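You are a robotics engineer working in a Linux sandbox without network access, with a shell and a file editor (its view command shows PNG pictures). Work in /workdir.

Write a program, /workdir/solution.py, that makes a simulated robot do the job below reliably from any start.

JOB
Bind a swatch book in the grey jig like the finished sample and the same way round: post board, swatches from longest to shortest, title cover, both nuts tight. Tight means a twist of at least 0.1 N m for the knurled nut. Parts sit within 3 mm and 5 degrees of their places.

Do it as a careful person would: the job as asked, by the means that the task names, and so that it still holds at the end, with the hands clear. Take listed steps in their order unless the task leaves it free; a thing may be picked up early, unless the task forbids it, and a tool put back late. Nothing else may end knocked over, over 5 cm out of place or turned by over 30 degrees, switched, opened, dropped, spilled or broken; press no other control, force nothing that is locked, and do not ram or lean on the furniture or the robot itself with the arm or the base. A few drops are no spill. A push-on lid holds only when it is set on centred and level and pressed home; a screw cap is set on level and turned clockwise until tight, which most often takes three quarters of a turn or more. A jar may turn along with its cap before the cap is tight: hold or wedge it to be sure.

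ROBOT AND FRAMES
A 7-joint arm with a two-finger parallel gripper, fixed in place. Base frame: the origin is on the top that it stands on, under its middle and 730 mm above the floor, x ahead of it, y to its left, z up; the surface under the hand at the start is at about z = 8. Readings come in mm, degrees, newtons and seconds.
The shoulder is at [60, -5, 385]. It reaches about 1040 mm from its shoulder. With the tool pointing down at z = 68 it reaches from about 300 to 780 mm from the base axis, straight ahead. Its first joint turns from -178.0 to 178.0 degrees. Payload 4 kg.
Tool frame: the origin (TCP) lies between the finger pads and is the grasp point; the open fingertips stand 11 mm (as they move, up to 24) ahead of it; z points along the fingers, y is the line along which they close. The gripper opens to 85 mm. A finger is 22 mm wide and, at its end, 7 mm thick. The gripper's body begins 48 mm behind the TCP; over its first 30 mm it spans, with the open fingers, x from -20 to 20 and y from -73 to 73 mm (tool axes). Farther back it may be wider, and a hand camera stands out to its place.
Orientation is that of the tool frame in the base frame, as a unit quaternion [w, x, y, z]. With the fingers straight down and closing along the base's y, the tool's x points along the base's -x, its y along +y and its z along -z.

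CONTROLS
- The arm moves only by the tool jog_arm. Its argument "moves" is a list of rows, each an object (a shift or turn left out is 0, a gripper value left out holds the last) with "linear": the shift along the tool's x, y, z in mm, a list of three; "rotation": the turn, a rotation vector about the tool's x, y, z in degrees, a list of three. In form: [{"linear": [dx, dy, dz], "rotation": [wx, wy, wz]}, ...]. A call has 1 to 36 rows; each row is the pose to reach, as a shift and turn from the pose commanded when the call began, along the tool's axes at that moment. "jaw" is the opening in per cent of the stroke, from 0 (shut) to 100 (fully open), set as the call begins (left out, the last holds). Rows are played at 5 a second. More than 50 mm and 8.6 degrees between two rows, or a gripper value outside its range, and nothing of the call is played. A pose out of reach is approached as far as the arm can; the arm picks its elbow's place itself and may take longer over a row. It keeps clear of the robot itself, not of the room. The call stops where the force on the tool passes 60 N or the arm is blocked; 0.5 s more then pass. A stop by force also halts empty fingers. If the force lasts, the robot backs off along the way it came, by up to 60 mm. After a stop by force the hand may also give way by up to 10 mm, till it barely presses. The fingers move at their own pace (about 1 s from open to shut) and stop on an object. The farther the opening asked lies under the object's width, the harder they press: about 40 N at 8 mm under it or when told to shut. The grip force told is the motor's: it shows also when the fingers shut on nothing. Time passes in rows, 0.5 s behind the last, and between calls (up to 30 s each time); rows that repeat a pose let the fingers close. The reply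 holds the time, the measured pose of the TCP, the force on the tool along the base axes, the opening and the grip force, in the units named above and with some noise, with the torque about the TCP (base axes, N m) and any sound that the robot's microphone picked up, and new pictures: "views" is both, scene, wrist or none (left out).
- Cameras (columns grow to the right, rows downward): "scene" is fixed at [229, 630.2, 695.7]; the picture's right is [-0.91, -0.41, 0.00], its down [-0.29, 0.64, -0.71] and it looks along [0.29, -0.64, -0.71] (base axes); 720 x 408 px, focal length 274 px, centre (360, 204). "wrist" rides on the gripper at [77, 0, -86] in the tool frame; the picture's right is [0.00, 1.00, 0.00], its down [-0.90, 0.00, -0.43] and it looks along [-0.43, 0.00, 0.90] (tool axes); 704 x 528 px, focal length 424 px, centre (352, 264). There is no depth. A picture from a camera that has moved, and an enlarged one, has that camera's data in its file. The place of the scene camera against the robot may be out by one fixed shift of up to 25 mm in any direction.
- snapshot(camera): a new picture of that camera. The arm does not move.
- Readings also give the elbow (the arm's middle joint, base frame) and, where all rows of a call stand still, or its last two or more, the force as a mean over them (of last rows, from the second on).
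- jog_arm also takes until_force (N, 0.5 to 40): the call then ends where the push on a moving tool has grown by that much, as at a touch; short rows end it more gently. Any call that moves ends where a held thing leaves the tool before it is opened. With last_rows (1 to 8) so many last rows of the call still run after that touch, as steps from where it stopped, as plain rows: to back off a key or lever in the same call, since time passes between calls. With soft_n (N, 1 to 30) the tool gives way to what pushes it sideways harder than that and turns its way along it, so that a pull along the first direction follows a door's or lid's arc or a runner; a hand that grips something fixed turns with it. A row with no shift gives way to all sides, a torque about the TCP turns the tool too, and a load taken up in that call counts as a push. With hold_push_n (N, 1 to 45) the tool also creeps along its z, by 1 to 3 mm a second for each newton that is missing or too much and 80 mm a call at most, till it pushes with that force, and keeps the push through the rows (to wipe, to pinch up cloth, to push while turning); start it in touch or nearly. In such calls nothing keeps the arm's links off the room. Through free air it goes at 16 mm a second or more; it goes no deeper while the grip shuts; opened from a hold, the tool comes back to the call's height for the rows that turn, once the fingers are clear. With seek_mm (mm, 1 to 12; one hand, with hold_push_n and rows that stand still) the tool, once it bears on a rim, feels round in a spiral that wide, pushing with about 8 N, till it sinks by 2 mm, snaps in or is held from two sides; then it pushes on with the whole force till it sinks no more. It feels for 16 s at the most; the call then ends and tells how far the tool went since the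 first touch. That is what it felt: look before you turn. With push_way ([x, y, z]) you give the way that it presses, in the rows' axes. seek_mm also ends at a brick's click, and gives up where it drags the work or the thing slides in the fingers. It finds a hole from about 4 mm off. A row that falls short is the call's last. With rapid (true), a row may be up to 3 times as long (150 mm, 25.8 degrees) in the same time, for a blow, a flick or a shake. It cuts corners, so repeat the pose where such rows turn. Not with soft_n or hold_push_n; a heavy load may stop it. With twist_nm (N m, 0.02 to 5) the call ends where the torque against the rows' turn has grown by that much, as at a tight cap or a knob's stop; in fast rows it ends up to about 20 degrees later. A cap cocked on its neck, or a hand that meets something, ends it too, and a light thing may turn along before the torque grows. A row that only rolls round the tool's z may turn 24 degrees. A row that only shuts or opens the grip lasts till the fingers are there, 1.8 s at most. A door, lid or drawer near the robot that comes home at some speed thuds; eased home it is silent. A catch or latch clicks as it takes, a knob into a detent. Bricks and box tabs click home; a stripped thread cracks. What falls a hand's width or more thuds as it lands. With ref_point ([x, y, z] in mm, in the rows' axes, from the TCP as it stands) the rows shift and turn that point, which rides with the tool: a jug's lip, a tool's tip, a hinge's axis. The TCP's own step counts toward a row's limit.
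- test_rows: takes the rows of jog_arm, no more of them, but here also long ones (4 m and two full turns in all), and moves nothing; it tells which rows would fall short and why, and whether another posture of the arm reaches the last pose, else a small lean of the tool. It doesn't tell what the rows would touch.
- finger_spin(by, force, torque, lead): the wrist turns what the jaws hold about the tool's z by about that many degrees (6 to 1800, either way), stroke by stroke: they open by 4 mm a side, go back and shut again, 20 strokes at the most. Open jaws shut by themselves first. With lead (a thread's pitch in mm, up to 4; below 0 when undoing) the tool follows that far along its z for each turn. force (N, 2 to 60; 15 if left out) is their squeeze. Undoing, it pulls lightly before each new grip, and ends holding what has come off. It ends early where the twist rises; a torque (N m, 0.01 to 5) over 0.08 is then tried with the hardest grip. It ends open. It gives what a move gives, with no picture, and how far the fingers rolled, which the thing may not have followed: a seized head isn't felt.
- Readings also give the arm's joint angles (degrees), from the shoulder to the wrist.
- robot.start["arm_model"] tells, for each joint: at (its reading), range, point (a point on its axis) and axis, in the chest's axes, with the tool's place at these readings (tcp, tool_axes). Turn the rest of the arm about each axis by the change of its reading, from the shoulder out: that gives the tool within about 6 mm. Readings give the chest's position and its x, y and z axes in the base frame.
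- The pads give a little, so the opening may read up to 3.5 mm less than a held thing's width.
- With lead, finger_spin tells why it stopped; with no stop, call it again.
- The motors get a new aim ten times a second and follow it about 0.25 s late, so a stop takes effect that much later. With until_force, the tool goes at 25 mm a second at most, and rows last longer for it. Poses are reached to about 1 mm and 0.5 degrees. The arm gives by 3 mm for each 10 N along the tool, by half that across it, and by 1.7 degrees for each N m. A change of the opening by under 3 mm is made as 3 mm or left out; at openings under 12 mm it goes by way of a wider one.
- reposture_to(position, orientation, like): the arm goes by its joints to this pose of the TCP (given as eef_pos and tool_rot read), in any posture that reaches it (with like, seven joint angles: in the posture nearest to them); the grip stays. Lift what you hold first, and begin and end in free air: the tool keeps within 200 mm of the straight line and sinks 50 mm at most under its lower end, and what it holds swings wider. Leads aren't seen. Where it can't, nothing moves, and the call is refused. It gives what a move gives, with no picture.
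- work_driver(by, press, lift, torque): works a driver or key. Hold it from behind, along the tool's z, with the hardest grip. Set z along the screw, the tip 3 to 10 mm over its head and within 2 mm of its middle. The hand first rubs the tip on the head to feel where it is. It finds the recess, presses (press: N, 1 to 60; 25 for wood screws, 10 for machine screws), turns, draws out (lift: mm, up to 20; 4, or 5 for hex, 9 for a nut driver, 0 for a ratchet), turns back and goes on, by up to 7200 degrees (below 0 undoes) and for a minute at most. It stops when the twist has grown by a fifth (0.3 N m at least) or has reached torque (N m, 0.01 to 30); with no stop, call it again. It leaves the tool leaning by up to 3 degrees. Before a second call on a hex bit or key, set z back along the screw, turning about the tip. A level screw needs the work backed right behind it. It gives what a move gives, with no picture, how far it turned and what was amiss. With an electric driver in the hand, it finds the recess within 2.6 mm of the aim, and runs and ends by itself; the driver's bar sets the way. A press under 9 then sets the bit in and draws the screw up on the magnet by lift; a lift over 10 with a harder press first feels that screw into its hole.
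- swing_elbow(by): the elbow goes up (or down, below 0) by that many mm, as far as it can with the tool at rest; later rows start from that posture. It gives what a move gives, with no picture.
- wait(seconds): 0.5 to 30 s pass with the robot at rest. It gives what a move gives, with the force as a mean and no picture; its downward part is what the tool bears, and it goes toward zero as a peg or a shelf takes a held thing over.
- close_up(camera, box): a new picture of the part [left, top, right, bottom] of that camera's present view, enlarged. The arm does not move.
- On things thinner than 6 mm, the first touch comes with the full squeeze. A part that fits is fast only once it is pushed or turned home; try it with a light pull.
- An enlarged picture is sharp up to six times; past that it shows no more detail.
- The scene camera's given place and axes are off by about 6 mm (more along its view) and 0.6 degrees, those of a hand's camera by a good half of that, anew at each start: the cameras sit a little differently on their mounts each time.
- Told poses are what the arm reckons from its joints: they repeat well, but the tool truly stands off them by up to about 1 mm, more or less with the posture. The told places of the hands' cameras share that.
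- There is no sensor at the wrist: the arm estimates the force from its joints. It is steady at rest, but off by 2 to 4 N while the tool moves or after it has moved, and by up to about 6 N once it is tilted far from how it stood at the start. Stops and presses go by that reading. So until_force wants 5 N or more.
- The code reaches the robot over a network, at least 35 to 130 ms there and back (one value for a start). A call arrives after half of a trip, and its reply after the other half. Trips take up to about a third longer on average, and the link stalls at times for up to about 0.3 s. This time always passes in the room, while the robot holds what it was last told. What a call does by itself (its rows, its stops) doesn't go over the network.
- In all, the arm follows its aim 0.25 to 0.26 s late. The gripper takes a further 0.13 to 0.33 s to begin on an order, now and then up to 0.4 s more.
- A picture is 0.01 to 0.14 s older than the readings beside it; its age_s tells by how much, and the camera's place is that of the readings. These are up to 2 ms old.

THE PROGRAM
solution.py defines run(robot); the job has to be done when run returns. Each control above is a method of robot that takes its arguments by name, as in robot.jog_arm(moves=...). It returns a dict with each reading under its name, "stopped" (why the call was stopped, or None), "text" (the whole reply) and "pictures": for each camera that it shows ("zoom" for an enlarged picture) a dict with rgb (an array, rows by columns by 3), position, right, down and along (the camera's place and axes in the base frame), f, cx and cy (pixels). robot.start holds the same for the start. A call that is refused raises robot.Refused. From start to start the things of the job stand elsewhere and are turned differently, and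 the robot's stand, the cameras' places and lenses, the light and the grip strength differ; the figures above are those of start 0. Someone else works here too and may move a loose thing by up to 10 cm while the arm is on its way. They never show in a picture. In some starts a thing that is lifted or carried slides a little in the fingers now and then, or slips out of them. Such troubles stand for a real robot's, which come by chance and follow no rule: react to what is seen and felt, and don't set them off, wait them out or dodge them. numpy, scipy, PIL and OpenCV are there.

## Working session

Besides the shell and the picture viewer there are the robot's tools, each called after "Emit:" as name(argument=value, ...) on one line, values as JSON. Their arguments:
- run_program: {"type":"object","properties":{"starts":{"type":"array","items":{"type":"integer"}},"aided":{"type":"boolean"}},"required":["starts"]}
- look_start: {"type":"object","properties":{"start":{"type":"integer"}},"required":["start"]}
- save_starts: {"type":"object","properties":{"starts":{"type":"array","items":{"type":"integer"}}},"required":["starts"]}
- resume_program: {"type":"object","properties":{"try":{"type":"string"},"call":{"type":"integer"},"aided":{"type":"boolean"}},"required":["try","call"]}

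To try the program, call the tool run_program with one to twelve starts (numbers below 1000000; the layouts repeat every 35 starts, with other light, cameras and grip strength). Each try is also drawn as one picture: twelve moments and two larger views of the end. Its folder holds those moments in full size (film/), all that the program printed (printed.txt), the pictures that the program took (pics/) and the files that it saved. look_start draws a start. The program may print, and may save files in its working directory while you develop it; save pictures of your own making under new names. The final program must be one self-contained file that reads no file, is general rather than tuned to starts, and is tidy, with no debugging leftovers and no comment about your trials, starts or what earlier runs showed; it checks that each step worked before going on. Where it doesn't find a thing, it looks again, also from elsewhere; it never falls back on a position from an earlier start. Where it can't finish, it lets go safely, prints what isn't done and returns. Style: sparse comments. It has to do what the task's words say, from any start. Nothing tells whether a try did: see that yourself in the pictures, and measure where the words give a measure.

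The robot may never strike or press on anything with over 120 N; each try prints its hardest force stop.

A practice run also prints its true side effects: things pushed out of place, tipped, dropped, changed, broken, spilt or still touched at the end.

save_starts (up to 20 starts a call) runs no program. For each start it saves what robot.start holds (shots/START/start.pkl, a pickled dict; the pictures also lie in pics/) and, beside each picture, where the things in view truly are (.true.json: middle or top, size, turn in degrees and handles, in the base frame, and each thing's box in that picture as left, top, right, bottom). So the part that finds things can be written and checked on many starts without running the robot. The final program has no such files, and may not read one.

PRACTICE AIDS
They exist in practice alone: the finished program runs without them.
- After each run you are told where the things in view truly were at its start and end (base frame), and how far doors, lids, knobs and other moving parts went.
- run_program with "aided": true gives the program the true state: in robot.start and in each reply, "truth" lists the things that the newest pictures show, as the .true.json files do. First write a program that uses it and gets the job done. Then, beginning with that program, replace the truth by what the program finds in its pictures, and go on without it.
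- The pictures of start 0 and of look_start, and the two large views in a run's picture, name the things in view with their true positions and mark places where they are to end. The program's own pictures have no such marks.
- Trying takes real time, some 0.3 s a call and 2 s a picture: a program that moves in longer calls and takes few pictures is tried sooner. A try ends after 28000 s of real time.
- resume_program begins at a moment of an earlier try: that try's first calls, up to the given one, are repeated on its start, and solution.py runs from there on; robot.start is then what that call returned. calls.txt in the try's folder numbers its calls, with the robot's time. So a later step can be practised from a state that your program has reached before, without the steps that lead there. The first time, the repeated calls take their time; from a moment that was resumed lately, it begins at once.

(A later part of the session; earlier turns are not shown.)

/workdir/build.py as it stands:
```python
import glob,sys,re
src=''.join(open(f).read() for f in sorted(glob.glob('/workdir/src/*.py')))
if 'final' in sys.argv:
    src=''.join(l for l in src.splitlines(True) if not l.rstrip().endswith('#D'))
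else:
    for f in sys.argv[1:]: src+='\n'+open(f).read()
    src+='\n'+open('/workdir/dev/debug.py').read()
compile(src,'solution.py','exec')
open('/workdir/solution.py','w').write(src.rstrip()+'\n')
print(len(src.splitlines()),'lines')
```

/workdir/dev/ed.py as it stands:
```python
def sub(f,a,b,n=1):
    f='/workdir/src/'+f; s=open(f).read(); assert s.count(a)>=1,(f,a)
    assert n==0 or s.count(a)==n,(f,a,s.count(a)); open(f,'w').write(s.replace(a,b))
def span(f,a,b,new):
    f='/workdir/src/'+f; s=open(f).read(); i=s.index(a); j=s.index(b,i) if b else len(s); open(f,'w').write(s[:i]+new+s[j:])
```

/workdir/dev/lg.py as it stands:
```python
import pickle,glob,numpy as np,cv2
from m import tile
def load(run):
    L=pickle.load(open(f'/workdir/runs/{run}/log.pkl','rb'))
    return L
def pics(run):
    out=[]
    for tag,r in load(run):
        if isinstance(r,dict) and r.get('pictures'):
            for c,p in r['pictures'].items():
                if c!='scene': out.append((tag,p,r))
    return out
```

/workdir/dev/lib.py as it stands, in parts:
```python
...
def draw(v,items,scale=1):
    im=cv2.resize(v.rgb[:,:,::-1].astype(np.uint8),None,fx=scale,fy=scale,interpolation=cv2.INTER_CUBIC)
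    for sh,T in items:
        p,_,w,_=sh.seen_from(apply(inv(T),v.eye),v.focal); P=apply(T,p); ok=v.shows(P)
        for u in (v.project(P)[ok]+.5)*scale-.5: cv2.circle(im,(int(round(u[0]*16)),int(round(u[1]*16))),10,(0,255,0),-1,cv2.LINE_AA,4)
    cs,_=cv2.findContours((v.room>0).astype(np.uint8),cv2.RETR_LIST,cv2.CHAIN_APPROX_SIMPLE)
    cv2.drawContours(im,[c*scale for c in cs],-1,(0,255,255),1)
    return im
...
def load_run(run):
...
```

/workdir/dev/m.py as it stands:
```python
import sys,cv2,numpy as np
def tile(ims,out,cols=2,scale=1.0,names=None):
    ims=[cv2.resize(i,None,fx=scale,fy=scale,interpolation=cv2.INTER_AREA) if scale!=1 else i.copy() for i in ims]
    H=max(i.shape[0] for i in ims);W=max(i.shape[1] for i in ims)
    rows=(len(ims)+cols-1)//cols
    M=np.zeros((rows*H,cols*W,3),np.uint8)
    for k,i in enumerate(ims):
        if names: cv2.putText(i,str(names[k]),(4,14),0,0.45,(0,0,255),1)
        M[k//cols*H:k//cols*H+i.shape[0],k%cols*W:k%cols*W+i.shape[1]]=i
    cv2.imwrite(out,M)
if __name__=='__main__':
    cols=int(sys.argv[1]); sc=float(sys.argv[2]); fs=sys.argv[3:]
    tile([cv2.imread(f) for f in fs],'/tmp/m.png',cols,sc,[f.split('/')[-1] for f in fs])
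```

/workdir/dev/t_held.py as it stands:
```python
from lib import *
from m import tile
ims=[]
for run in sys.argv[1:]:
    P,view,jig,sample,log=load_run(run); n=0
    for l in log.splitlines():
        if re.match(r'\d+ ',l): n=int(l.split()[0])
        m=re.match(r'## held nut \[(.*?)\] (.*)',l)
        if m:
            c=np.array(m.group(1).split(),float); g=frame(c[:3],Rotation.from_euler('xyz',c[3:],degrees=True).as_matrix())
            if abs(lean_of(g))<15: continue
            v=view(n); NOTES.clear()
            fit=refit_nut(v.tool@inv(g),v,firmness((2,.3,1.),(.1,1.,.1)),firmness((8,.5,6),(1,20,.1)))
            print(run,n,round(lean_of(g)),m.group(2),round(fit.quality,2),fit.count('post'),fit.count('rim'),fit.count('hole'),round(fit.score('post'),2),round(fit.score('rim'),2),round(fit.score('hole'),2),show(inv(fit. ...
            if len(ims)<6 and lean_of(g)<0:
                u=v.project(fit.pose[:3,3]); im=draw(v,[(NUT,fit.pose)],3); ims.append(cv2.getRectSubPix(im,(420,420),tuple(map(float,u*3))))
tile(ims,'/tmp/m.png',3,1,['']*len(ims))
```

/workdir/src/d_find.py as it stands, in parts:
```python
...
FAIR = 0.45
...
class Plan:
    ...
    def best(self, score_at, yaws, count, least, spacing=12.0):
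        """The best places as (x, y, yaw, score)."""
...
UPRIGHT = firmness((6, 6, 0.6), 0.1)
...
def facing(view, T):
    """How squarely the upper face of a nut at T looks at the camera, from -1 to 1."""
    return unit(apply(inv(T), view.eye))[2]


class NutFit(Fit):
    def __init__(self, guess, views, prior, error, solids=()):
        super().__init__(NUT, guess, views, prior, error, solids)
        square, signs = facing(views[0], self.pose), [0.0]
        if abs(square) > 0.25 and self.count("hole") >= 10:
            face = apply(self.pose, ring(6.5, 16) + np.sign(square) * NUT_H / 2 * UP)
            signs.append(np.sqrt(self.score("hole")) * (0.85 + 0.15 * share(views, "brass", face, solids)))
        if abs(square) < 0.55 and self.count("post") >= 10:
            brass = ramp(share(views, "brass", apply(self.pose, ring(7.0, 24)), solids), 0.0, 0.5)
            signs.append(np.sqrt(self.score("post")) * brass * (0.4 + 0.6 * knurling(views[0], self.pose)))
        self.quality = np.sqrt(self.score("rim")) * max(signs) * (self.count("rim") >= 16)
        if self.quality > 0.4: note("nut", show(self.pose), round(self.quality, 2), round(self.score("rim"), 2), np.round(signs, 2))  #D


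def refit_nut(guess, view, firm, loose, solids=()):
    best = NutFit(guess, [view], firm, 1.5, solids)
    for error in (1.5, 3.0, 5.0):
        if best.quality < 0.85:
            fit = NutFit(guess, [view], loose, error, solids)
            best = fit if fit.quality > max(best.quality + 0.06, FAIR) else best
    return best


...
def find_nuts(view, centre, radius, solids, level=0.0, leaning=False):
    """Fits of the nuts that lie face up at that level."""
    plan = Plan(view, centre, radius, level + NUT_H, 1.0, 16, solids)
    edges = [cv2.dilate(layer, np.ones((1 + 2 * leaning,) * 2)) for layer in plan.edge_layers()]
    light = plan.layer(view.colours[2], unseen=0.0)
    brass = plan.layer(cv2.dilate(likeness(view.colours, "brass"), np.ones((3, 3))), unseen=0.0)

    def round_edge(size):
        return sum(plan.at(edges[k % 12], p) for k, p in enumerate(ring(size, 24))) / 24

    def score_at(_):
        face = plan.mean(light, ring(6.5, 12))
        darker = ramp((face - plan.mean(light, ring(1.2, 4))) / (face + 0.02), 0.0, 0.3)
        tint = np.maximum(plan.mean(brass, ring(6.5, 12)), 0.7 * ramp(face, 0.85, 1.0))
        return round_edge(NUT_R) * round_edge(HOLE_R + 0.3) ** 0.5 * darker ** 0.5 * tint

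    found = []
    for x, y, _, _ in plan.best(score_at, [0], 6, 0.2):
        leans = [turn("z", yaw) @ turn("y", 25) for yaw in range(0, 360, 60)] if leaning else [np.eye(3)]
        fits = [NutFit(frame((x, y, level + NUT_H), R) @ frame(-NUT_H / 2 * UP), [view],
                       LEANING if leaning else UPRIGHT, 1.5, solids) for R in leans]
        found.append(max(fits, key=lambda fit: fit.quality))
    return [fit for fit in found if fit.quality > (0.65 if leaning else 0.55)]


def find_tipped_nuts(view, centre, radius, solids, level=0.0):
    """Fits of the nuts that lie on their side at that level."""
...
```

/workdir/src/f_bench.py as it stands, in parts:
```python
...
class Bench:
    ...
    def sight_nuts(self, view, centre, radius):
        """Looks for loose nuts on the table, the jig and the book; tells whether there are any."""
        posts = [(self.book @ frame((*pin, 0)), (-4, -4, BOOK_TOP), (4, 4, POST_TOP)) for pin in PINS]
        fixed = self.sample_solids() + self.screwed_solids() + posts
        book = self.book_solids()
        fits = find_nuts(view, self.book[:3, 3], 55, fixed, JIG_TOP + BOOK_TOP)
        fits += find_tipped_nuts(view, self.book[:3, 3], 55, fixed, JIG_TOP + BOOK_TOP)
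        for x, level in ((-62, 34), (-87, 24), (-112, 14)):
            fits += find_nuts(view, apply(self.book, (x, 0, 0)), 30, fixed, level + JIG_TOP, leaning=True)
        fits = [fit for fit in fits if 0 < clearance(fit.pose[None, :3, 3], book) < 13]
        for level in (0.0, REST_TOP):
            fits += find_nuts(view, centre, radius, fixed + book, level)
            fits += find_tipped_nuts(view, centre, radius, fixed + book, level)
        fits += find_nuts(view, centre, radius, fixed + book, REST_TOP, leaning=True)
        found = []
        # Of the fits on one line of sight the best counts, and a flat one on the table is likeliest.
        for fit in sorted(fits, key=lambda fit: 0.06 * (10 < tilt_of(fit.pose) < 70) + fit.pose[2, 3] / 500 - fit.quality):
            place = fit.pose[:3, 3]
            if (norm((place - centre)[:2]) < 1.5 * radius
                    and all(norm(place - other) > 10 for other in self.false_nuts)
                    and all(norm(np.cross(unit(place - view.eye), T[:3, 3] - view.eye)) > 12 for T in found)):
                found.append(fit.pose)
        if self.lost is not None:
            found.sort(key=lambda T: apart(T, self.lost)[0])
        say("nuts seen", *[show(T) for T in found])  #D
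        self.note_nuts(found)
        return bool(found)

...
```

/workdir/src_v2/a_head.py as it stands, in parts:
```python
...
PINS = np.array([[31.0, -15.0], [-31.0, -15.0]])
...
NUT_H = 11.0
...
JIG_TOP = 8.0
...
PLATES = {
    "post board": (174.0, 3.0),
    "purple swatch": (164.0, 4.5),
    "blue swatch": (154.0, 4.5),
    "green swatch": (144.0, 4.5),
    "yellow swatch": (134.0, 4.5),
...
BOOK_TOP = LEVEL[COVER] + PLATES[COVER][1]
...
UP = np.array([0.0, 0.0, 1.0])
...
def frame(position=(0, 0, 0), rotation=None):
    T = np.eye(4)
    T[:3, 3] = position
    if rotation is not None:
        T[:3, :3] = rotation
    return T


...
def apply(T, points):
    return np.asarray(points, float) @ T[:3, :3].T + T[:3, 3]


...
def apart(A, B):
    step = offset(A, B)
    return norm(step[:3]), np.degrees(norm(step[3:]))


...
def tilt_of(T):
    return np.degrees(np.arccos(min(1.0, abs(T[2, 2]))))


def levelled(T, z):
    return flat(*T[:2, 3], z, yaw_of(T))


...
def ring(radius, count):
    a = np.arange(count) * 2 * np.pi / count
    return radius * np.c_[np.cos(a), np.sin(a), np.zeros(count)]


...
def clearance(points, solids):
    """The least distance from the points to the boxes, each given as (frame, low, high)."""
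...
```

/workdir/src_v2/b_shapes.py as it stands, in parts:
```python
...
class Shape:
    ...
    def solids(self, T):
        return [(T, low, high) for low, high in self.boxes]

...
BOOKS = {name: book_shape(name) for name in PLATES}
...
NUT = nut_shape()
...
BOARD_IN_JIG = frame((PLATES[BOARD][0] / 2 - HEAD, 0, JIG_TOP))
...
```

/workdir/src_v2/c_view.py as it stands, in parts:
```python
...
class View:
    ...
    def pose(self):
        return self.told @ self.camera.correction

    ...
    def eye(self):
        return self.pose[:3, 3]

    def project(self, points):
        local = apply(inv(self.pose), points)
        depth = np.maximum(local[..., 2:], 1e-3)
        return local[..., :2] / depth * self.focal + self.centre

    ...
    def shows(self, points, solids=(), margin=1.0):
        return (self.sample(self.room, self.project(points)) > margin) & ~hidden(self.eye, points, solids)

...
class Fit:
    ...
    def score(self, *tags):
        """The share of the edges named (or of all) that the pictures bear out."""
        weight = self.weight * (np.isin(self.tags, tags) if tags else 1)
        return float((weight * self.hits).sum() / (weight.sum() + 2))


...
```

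```bash
cd /workdir/dev && cat > /tmp/e4.py <<'EOF'
from ed import *
sub('d_find.py', "best = fit if fit.quality > max(best.quality + 0.06, FAIR) else best", "best = fit if fit.quality > max(best.quality + 0.06, FAIR) and apart(guess, fit.pose)[0] < 15 else best")
EOF
PYTHONPATH=. python3 /tmp/e4.py; sed -i 's/            v=view(n); NOTES.clear()/            v=view(n); NOTES.clear(); g=raised(g,-5.5) if run<"015" else g/' t_held.py; python3 t_held.py 014_start5 014_start7 014_start11
cat > t_sight.py <<'EOF'
from lib import *
def say(*a): pass
class B(Bench):
    def __init__(s): pass
for run in sys.argv[1:]:
    run,rng=run.split(':'); a,b,st=map(int,rng.split('-'))
    P,view,jig,sample,log=load_run(run)
    s=B(); s.sample=sample; s.jig=jig; s.book=levelled(jig,0)@BOARD_IN_JIG; s.lost=None; s.bound=list(PLATES); s.false_nuts=[]; s.screwed={}
    for n in [n for n in sorted(P) if a<=n<=b and P[n]['gripper_force']<4][::st]:
        v=view(n); s.nuts=[]
        truth=[(np.array(t['centre']),t.get('tilt')) for t in P[n]['truth'] if t['name']=='knurled nut']
        s.screwed={k:frame(c) for k,(c,_) in enumerate(truth) if c[2]>50 and norm(apply(inv(s.book),c)[:2]-PINS,axis=1).min()<3}
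        truth=[(c,t) for c,t in truth if v.shows(c[None]*1.0)[0] and not any(norm(c-T[:3,3])<1 for T in s.screwed.values())]
        t=time.time(); s.sight_nuts(v,v.eye*(1,1,0),1.1*v.eye[2]); out=[]
        for T in s.nuts:
            d=min([norm(T[:3,3]-c) for c,_ in truth]+[999]); out.append('%s d%.0f t%.0f'%('' if d<12 else 'FALSE'+str(np.round(T[:3,3])),d,tilt_of(T)))
        print(n,'eye %.0f'%v.eye[2],[(list(map(int,c)),t) for c,t in truth],out,'%.1fs'%(time.time()-t))
EOF
grep -n "^## seated title" -B3 ../runs/016_start{17,20,23}/log.txt | grep -o "start../log.txt-[0-9]*-[0-9]* jog"; for r in 17 20 23; do grep "^[0-9]" ../runs/016_start$r/log.txt | tail -n1 | cut -c1-30; done
```

```text
014_start5 188 -32 0.79 0.79 0 49 32 0.0 0.92 0.94 [  12.31   -0.     23.49 -179.98   31.18    0.01]
014_start7 206 -32 0.78 0.78 0 44 32 0.0 0.91 0.94 [  12.49   -0.16   22.88 -180.     31.25    0.  ]
014_start11 209 32 0.84 0.88 0 26 32 0.0 0.85 0.92 [-12.85   0.17  21.12 180.   -32.12   0.  ]
508 jog_arm {'moves': 2} t 105
392 jog_arm {'moves': 2} t 876
386 jog_arm {'moves': 3} t 104
```

```bash
cd /workdir/dev && for r in 17 20 23; do awk '/^[0-9]+ /{n=$1} /## seated title/{print n}' ../runs/016_start$r/log.txt | tail -n1; done; (timeout 550 python3 t_sight.py 016_start17:240-508-3 > /tmp/a.txt 2>&1 &  timeout 550 python3 t_sight.py 016_start20:270-392-2 016_start23:220-386-3 > /tmp/b.txt 2>&1; wait); cat /tmp/a.txt /tmp/b.txt | cut -c1-170
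```

```text
218
259
200
Traceback (most recent call last):
  File "/workdir/dev/t_sight.py", line 14, in <module>
    t=time.time(); s.sight_nuts(v,v.eye*(1,1,0),1.1*v.eye[2]); out=[]
                   ~~~~~~~~~~~~^^^^^^^^^^^^^^^^^^^^^^^^^^^^^^
  File "/workdir/src/f_bench.py", line 187, in sight_nuts
    say("nuts seen", *[show(T) for T in found])  #D
    ^^^
NameError: name 'say' is not defined
Traceback (most recent call last):
  File "/workdir/dev/t_sight.py", line 14, in <module>
    t=time.time(); s.sight_nuts(v,v.eye*(1,1,0),1.1*v.eye[2]); out=[]
                   ~~~~~~~~~~~~^^^^^^^^^^^^^^^^^^^^^^^^^^^^^^
  File "/workdir/src/f_bench.py", line 187, in sight_nuts
    say("nuts seen", *[show(T) for T in found])  #D
    ^^^
NameError: name 'say' is not defined
```

```bash
cd /workdir/dev && echo "def say(*a): NOTES.append(('##',)+a)" >> lib.py; (timeout 550 python3 t_sight.py 016_start17:240-508-3 > /tmp/a.txt 2>&1 &  timeout 550 python3 t_sight.py 016_start20:270-392-2 016_start23:220-386-3 > /tmp/b.txt 2>&1; wait); cat /tmp/a.txt /tmp/b.txt | cut -c1-170
```

```text
258 eye 196 [] ['FALSE[605. 134.  10.] d999 t90'] 4.2s
262 eye 220 [([605, 135, 10], 90)] [' d0 t90'] 6.8s
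288 eye 196 [([524, 107, 51], 180)] [' d1 t0'] 5.9s
292 eye 265 [([524, 107, 51], 180)] [' d1 t0', 'FALSE[455.  90.  40.] d72 t23'] 5.7s
326 eye 204 [([521, 103, 51], 180)] [' d0 t0'] 4.7s
346 eye 196 [([525, 101, 55], 90)] [' d1 t90'] 3.2s
350 eye 265 [([525, 101, 55], 90)] [' d1 t90', 'FALSE[464.  96.  55.] d61 t90', 'FALSE[449.  84.  34.] d80 t38'] 5.2s
373 eye 196 [([519, 106, 55], 90)] [' d1 t90'] 5.9s
377 eye 254 [([519, 106, 55], 90)] [' d1 t90', 'FALSE[451.  93.  36.] d72 t19'] 5.1s
386 eye 196 [([519, 106, 55], 90)] [' d1 t90'] 3.2s
390 eye 263 [([519, 106, 55], 90)] [' d1 t90', 'FALSE[455.  77.  46.] d71 t27'] 5.6s
418 eye 205 [([520, 103, 55], 90)] [' d1 t90'] 4.6s
457 eye 204 [([521, 103, 55], 90)] [' d1 t90'] 4.9s
482 eye 197 [([507, 113, 51], 180)] [' d1 t0'] 4.6s
489 eye 197 [([507, 113, 51], 180)] [' d1 t0'] 6.2s
494 eye 169 [([507, 113, 51], 180)] [' d1 t0'] 5.7s
502 eye 245 [([507, 113, 51], 180)] [' d1 t0', 'FALSE[452.  91.  39.] d61 t24'] 5.8s
272 eye 194 [] ['FALSE[460.  73.  41.] d999 t36'] 4.1s
275 eye 218 [([445, -6, 6], 0)] [' d1 t0'] 4.4s
286 eye 193 [] [] 3.9s
289 eye 218 [([446, -7, 6], 0)] [' d1 t1'] 4.5s
313 eye 195 [] ['FALSE[462.  74.  45.] d999 t37'] 4.0s
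316 eye 328 [] ['FALSE[438.  90.  29.] d999 t19', 'FALSE[442.  69.  31.] d999 t47', 'FALSE[453.  73.  49.] d999 t42'] 4.9s
319 eye 173 [] [] 1.8s
325 eye 194 [] [] 3.2s
329 eye 152 [] [] 1.3s
333 eye 194 [] [] 4.3s
336 eye 254 [] ['FALSE[453.  92.  46.] d999 t31'] 5.1s
344 eye 195 [] [] 1.3s
347 eye 241 [] ['FALSE[436.  88.  20.] d999 t20'] 6.3s
350 eye 159 [] [] 2.4s
358 eye 195 [] ['FALSE[458.  97.  41.] d999 t36'] 4.1s
362 eye 162 [] [] 2.1s
368 eye 194 [] [] 4.0s
372 eye 96 [] [] 0.2s
376 eye 194 [] ['FALSE[457.  82.  40.] d999 t25'] 3.4s
380 eye 173 [] [] 1.4s
386 eye 193 [] [] 3.2s
390 eye 96 [] [] 0.2s
228 eye 197 [([607, 160, 51], 0), ([631, 9, 6], 180)] [' d1 t0', ' d0 t0'] 4.2s
232 eye 220 [([607, 160, 51], 0), ([631, 9, 6], 180)] [' d1 t0', ' d0 t0'] 4.5s
266 eye 203 [([606, 160, 50], 0), ([572, 152, 50], 180)] [' d1 t0', ' d2 t0'] 5.4s
305 eye 203 [([613, 164, 50], 0), ([571, 153, 55], 90)] [' d1 t0', ' d1 t90'] 5.4s
341 eye 196 [([612, 164, 51], 0)] [' d0 t0'] 6.5s
346 eye 178 [([612, 164, 51], 0)] [' d1 t0'] 6.2s
```

```bash
cd /workdir/dev && cat > t_lean.py <<'EOF'
from lib import *
from m import tile
ims=[];lab=[]
for run in sys.argv[1:]:
    run,ns=run.split(':'); P,view,jig,sample,log=load_run(run); book=levelled(jig,0)@BOARD_IN_JIG; bs=BOOKS[COVER].solids(book)
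    for n in map(int,ns.split(',')):
        v=view(n); fits=[]
        for x,level in ((-62,34),(-87,24),(-112,14)): fits+=find_nuts(v,apply(book,(x,0,0)),30,[],level+JIG_TOP,leaning=True)
        fits+=find_tipped_nuts(v,book[:3,3],55,[],JIG_TOP+BOOK_TOP)
        for f in fits:
            L=inv(book)@f.pose
            if L[0,3]>-48: continue
            print(run,n,'q%.2f rim%.2f hole%.2f post%.2f'%(f.quality,f.score('rim'),f.score('hole'),f.score('post')),L[:3,3],L[:3,2],'clear %.1f'%clearance(f.pose[None,:3,3],bs))
            if len(ims)<8:
                u=v.project(f.pose[:3,3]); im=draw(v,[(NUT,f.pose)],4); ims.append(cv2.getRectSubPix(im,(280,280),tuple(map(float,u*4)))); lab.append(str(n))
tile(ims,'/tmp/m.png',4,1,lab)
EOF
python3 t_lean.py 016_start17:292,350,377,390,502 016_start20:272,313,316,336,347,358,376
```

```text
016_start17 292 q0.70 rim0.76 hole0.75 post0.53 [-65.55   0.48  31.5 ] [ 0.05 -0.39  0.92] clear 1.8
016_start17 350 q0.68 rim0.66 hole0.82 post0.56 [-71.57  -5.33  25.81] [0.42 0.45 0.79] clear 0.6
016_start17 350 q0.70 rim0.70 hole0.83 post0.38 [-56.71   6.57  46.91] [-0.36  0.93  0.  ] clear 12.7
016_start17 377 q0.66 rim0.68 hole0.66 post0.67 [-69.65   3.45  27.58] [-0.29  0.13  0.95] clear 2.4
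016_start17 377 q0.72 rim0.66 hole0.85 post0.54 [-81.07   2.17  17.41] [ 0.09 -0.49  0.87] clear -0.6
016_start17 390 q0.66 rim0.60 hole0.82 post0.41 [-66.41 -12.41  37.57] [-0.3  -0.34  0.89] clear 7.9
016_start17 390 q0.65 rim0.62 hole0.79 post0.66 [-56.82  -7.37  41.61] [-0.21  0.56  0.8 ] clear 7.4
016_start17 390 q0.67 rim0.66 hole0.77 post0.62 [-72.9   -4.6   24.28] [0.42 0.46 0.78] clear -0.9
016_start17 390 q0.65 rim0.57 hole0.80 post0.47 [-69.09 -13.09  31.68] [-0.42 -0.19  0.89] clear 3.1
016_start17 390 q0.73 rim0.74 hole0.86 post0.38 [-58.16   6.62  47.24] [-0.31  0.95  0.  ] clear 13.1
016_start17 502 q0.67 rim0.59 hole0.82 post0.45 [-70.83   8.59  41.93] [-0.63 -0.17  0.76] clear 12.9
016_start17 502 q0.70 rim0.66 hole0.76 post0.65 [-75.15  -8.47  42.18] [-0.33 -0.34  0.88] clear 15.1
016_start17 502 q0.67 rim0.75 hole0.67 post0.47 [-69.04   0.89  31.34] [-0.36 -0.18  0.92] clear 2.9
016_start17 502 q0.68 rim0.61 hole0.82 post0.48 [-77.57  -5.5   13.71] [-0.56 -0.23  0.8 ] clear -1.4
016_start17 502 q0.77 rim0.71 hole0.90 post0.58 [-77.31  -3.88   8.62] [-0.48  0.02  0.88] clear -0.8
016_start17 502 q0.72 rim0.65 hole0.89 post0.45 [-79.06   6.97  19.76] [-0.38  0.52  0.77] clear -0.9
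016_start20 272 q0.65 rim0.66 hole0.66 post0.65 [-60.51 -17.14  32.7 ] [-0.57  0.13  0.81] clear 3.0
016_start20 313 q0.71 rim0.64 hole0.81 post0.85 [-57.67 -15.89  37.2 ] [-0.59  0.14  0.8 ] clear 3.2
016_start20 316 q0.71 rim0.61 hole0.86 post0.57 [-67.15 -17.04  41.23] [-0.59  0.32  0.74] clear 11.5
016_start20 316 q0.76 rim0.82 hole0.73 post0.32 [-71.51  -3.13  36.41] [-0.43  0.19  0.88] clear 8.3
016_start20 316 q0.73 rim0.61 hole0.92 post0.44 [-66.99   8.87  43.66] [-0.56 -0.19  0.8 ] clear 14.0
016_start20 316 q0.73 rim0.71 hole0.82 post0.72 [-77.5   -9.03  33.5 ] [-0.26 -0.63  0.74] clear 8.3
016_start20 316 q0.71 rim0.62 hole0.83 post0.35 [-78.8    9.21  28.47] [0.42 0.36 0.84] clear 3.9
016_start20 316 q0.68 rim0.73 hole0.71 post0.43 [-71.64  -0.04  34.47] [ 0.51 -0.16  0.84] clear 6.9
016_start20 316 q0.73 rim0.69 hole0.86 post0.55 [-82.45  -0.15  21.23] [0.29 0.14 0.95] clear 0.5
016_start20 316 q0.69 rim0.58 hole0.88 post0.52 [-78.56 -20.85  22.94] [-0.38  0.63  0.68] clear 1.9
016_start20 336 q0.68 rim0.72 hole0.66 post0.61 [-66.8    2.03  38.37] [-0.51  0.11  0.85] clear 8.7
016_start20 336 q0.76 rim0.71 hole0.89 post0.56 [-84.7   -8.42   8.27] [0.01 0.3  0.95] clear -0.5
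016_start20 347 q0.66 rim0.65 hole0.76 post0.66 [-65.15  -0.54  39.47] [0.43 0.26 0.87] clear 9.8
016_start20 347 q0.65 rim0.64 hole0.75 post0.73 [-75.93  -0.57  19.62] [ 0.14 -0.4   0.9 ] clear -1.1
016_start20 347 q0.65 rim0.60 hole0.74 post0.84 [-60.26 -14.99  47.95] [-0.57  0.11  0.81] clear 14.2
016_start20 347 q0.71 rim0.66 hole0.86 post0.66 [-83.76  -2.49  12.23] [-0.16  0.31  0.94] clear 0.1
016_start20 358 q0.67 rim0.62 hole0.75 post0.56 [-62.46   7.41  32.78] [-0.58  0.09  0.81] clear 3.1
016_start20 376 q0.65 rim0.56 hole0.86 post0.46 [-63.12  -8.19  31.62] [-0.28 -0.32  0.9 ] clear 1.9
016_start20 376 q0.66 rim0.56 hole0.90 post0.38 [-65.46  13.92  28.44] [-0.22  0.3   0.93] clear -1.2
```

View /tmp/m.png

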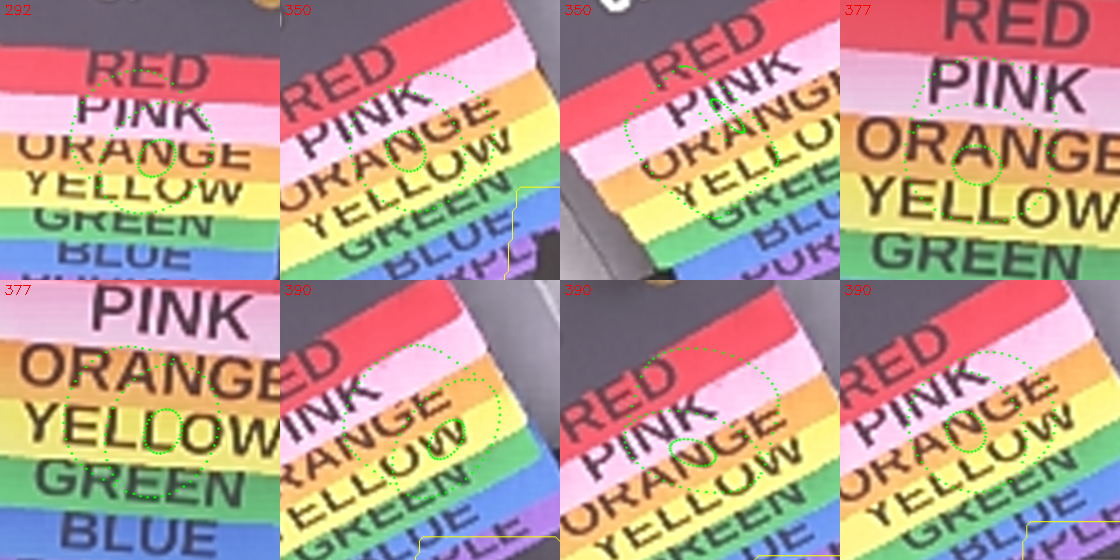

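```bash
cd /workdir/dev && cat > t_even.py <<'EOF'
from lib import *
def even(v,T):
    s=np.sign(facing(v,T)); pts=apply(T,np.vstack([ring(r,24) for r in (5.3,6.6,7.9)])+s*NUT_H/2*UP)
    ok=v.shows(pts); c=v.sample(v.signal,v.project(pts))[ok]
    if len(c)<10: return np.nan
    m=np.median(c,0); return np.percentile(norm(c-m,axis=1),75)/(m[0]+20)
tr=[];fa=[]
for run in sorted(glob.glob('/workdir/runs/01[456]_*')):
    run=run.split('/')[-1]
    try: P,view,jig,sample,log=load_run(run)
    except Exception: continue
    book=levelled(jig,0)@BOARD_IN_JIG; out=[]
    ns=sorted(P)
    for n in ns[:6:2]+ns[len(ns)*3//4::4]:
        if not isinstance(P[n].get('truth'),list): continue
        v=view(n)
        for t in P[n]['truth']:
            if t['name']=='knurled nut' and t.get('tilt') in (0,180,None) and v.shows(np.array([t['centre']],float))[0]:
                f=NutFit(frame(t['centre']),[v],UPRIGHT,2.0)
                if f.quality>0.6 and abs(facing(v,f.pose))>.3: out.append(even(v,f.pose))
    tr+=out; print(run,np.round(np.percentile(out,[50,90,100]),2) if out else '',len(out))
for run in ('016_start17:292,350,377,390,502','016_start20:272,313,316,336,347,358,376'):
    run,ns=run.split(':'); P,view,jig,sample,log=load_run(run); book=levelled(jig,0)@BOARD_IN_JIG
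    for n in map(int,ns.split(',')):
        v=view(n)
        for x,level in ((-62,34),(-87,24),(-112,14)): fa+=[even(v,f.pose) for f in find_nuts(v,apply(book,(x,0,0)),30,[],level+JIG_TOP,leaning=True) if (inv(book)@f.pose)[0,3]<-48]
print(np.sort(np.round(fa,2)))
EOF
timeout 570 python3 t_even.py
```

```text
014_start1 [0.03 0.13 0.17] 4
014_start10 [0.05 0.1  0.14] 6
014_start11 [0.03 0.1  0.14] 9
014_start12 [0.05 0.09 0.12] 10
014_start13 [0.05 0.11 0.14] 14
014_start2 [0.05 0.17 0.18] 9
014_start4 [0.05 0.08 0.08] 7
014_start5 [0.04 0.25 0.81] 10
014_start6 [0.07 0.14 0.16] 13
014_start7 [0.04 0.16 0.25] 12
014_start8 [0.05 0.1  0.1 ] 8
014_start9 [0.05 0.09 0.17] 12
015_start1 [0.13 0.19 0.2 ] 6
015_start10 [0.05 0.16 0.2 ] 11
015_start16 [0.06 0.14 0.18] 9
015_start4 [0.05 0.19 0.24] 10
016_start15 [0.05 0.76 0.95] 8
016_start17 [0.06 0.1  0.12] 11
016_start18 [0.05 0.06 0.16] 11
016_start19 [0.03 0.1  0.11] 7
016_start20 [0.04 0.24 0.26] 10
016_start21 [0.02 0.07 0.12] 7
016_start22 [0.05 0.1  0.18] 17
016_start23 [0.06 0.1  0.11] 17
[0.21 0.23 0.24 0.25 0.27 0.29 0.29 0.34 0.35 0.35 0.36 0.37 0.37 0.38 0.39 0.39 0.39 0.41 0.41 0.42 0.42 0.42 0.42 0.42 0.43 0.45 0.45 0.45 0.45 0.46 0.5  0.5  0.55]
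```

```bash
cd /workdir/dev && cat > /tmp/e5.py <<'EOF'
from ed import *
sub('d_find.py', "    return [fit for fit in found if fit.quality > (0.65 if leaning else 0.55)]\n", "    return [fit for fit in found if (fit.quality > 0.65 and plain(view, fit.pose) if leaning else fit.quality > 0.55)]\n")
sub('d_find.py', "class NutFit(Fit):", '''def plain(view, T):
    """Whether the upper face of a nut at T would be of one colour, as lettering is not."""
    face = np.vstack([ring(radius, 24) for radius in (5.3, 6.6, 7.9)]) + NUT_H / 2 * UP
    colours = view.sample(view.signal, view.project(apply(T, face)))
    usual = np.median(colours, 0)
    return np.percentile(norm(colours - usual, axis=1), 75) < 0.19 * (usual[0] + 20)


class NutFit(Fit):''')
sub('f_bench.py', "book) < 13]", "book) < 11.5]")
EOF
PYTHONPATH=. python3 /tmp/e5.py; (timeout 550 python3 t_sight.py 016_start17:240-508-3 > /tmp/a.txt 2>&1 &  timeout 550 python3 t_sight.py 016_start20:270-392-2  > /tmp/b.txt 2>&1; wait); cat /tmp/a.txt /tmp/b.txt | grep -c . ; cat /tmp/a.txt /tmp/b.txt | grep "FALSE\|)\] \[\]" | cut -c1-170; grep "TRUTH ('knurled" ../runs/016_start20/log.txt | tail -n 12 | cut -c1-120
```

```text
39
258 eye 196 [] ['FALSE[605. 134.  10.] d999 t90'] 4.4s
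      TRUTH ('knurled nut', (20.0, 19.0, 11.0)) ([592.0, 61.0, 6.0], -129.0, 0, [0.0, 11.0])
      TRUTH ('knurled nut', (20.0, 19.0, 11.0)) ([445.0, -6.0, 6.0], -63.0, 0, [0.0, 11.0])
      TRUTH ('knurled nut', (20.0, 19.0, 11.0)) ([632.0, 71.0, 10.0], -104.0, 90, [0.0, 19.0])
      TRUTH ('knurled nut', (20.0, 19.0, 11.0)) ([446.0, -7.0, 6.0], -75.0, 0, [0.0, 11.0])
      TRUTH ('knurled nut', (20.0, 19.0, 11.0)) ([550.0, 76.0, 88.0], -58.0, 0, [82.0, 94.0])
      TRUTH ('knurled nut', (20.0, 19.0, 11.0)) ([632.0, 71.0, 10.0], -104.0, 90, [0.0, 19.0])
      TRUTH ('knurled nut', (20.0, 19.0, 11.0)) ([550.0, 75.0, 63.0], -58.0, 1, [57.0, 68.0])
      TRUTH ('knurled nut', (20.0, 19.0, 11.0)) ([551.0, 75.0, 57.0], -58.0, 0, [51.0, 62.0])
      TRUTH ('knurled nut', (20.0, 19.0, 11.0)) ([551.0, 75.0, 51.0], -66.0, 0, [45.0, 56.0])
      TRUTH ('knurled nut', (20.0, 19.0, 11.0)) ([632.0, 71.0, 10.0], -104.0, 90, [0.0, 19.0])
      TRUTH ('knurled nut', (20.0, 19.0, 11.0)) ([551.0, 75.0, 51.0], -65.0, 0, [45.0, 56.0])
```

```bash
cd /workdir && sed -i 's/far=420/far=520/' dev/faults.py && python3 build.py dev/faults.py && python3 -m pyflakes solution.py 2>/dev/null | head
```

```text
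1977 lines
```

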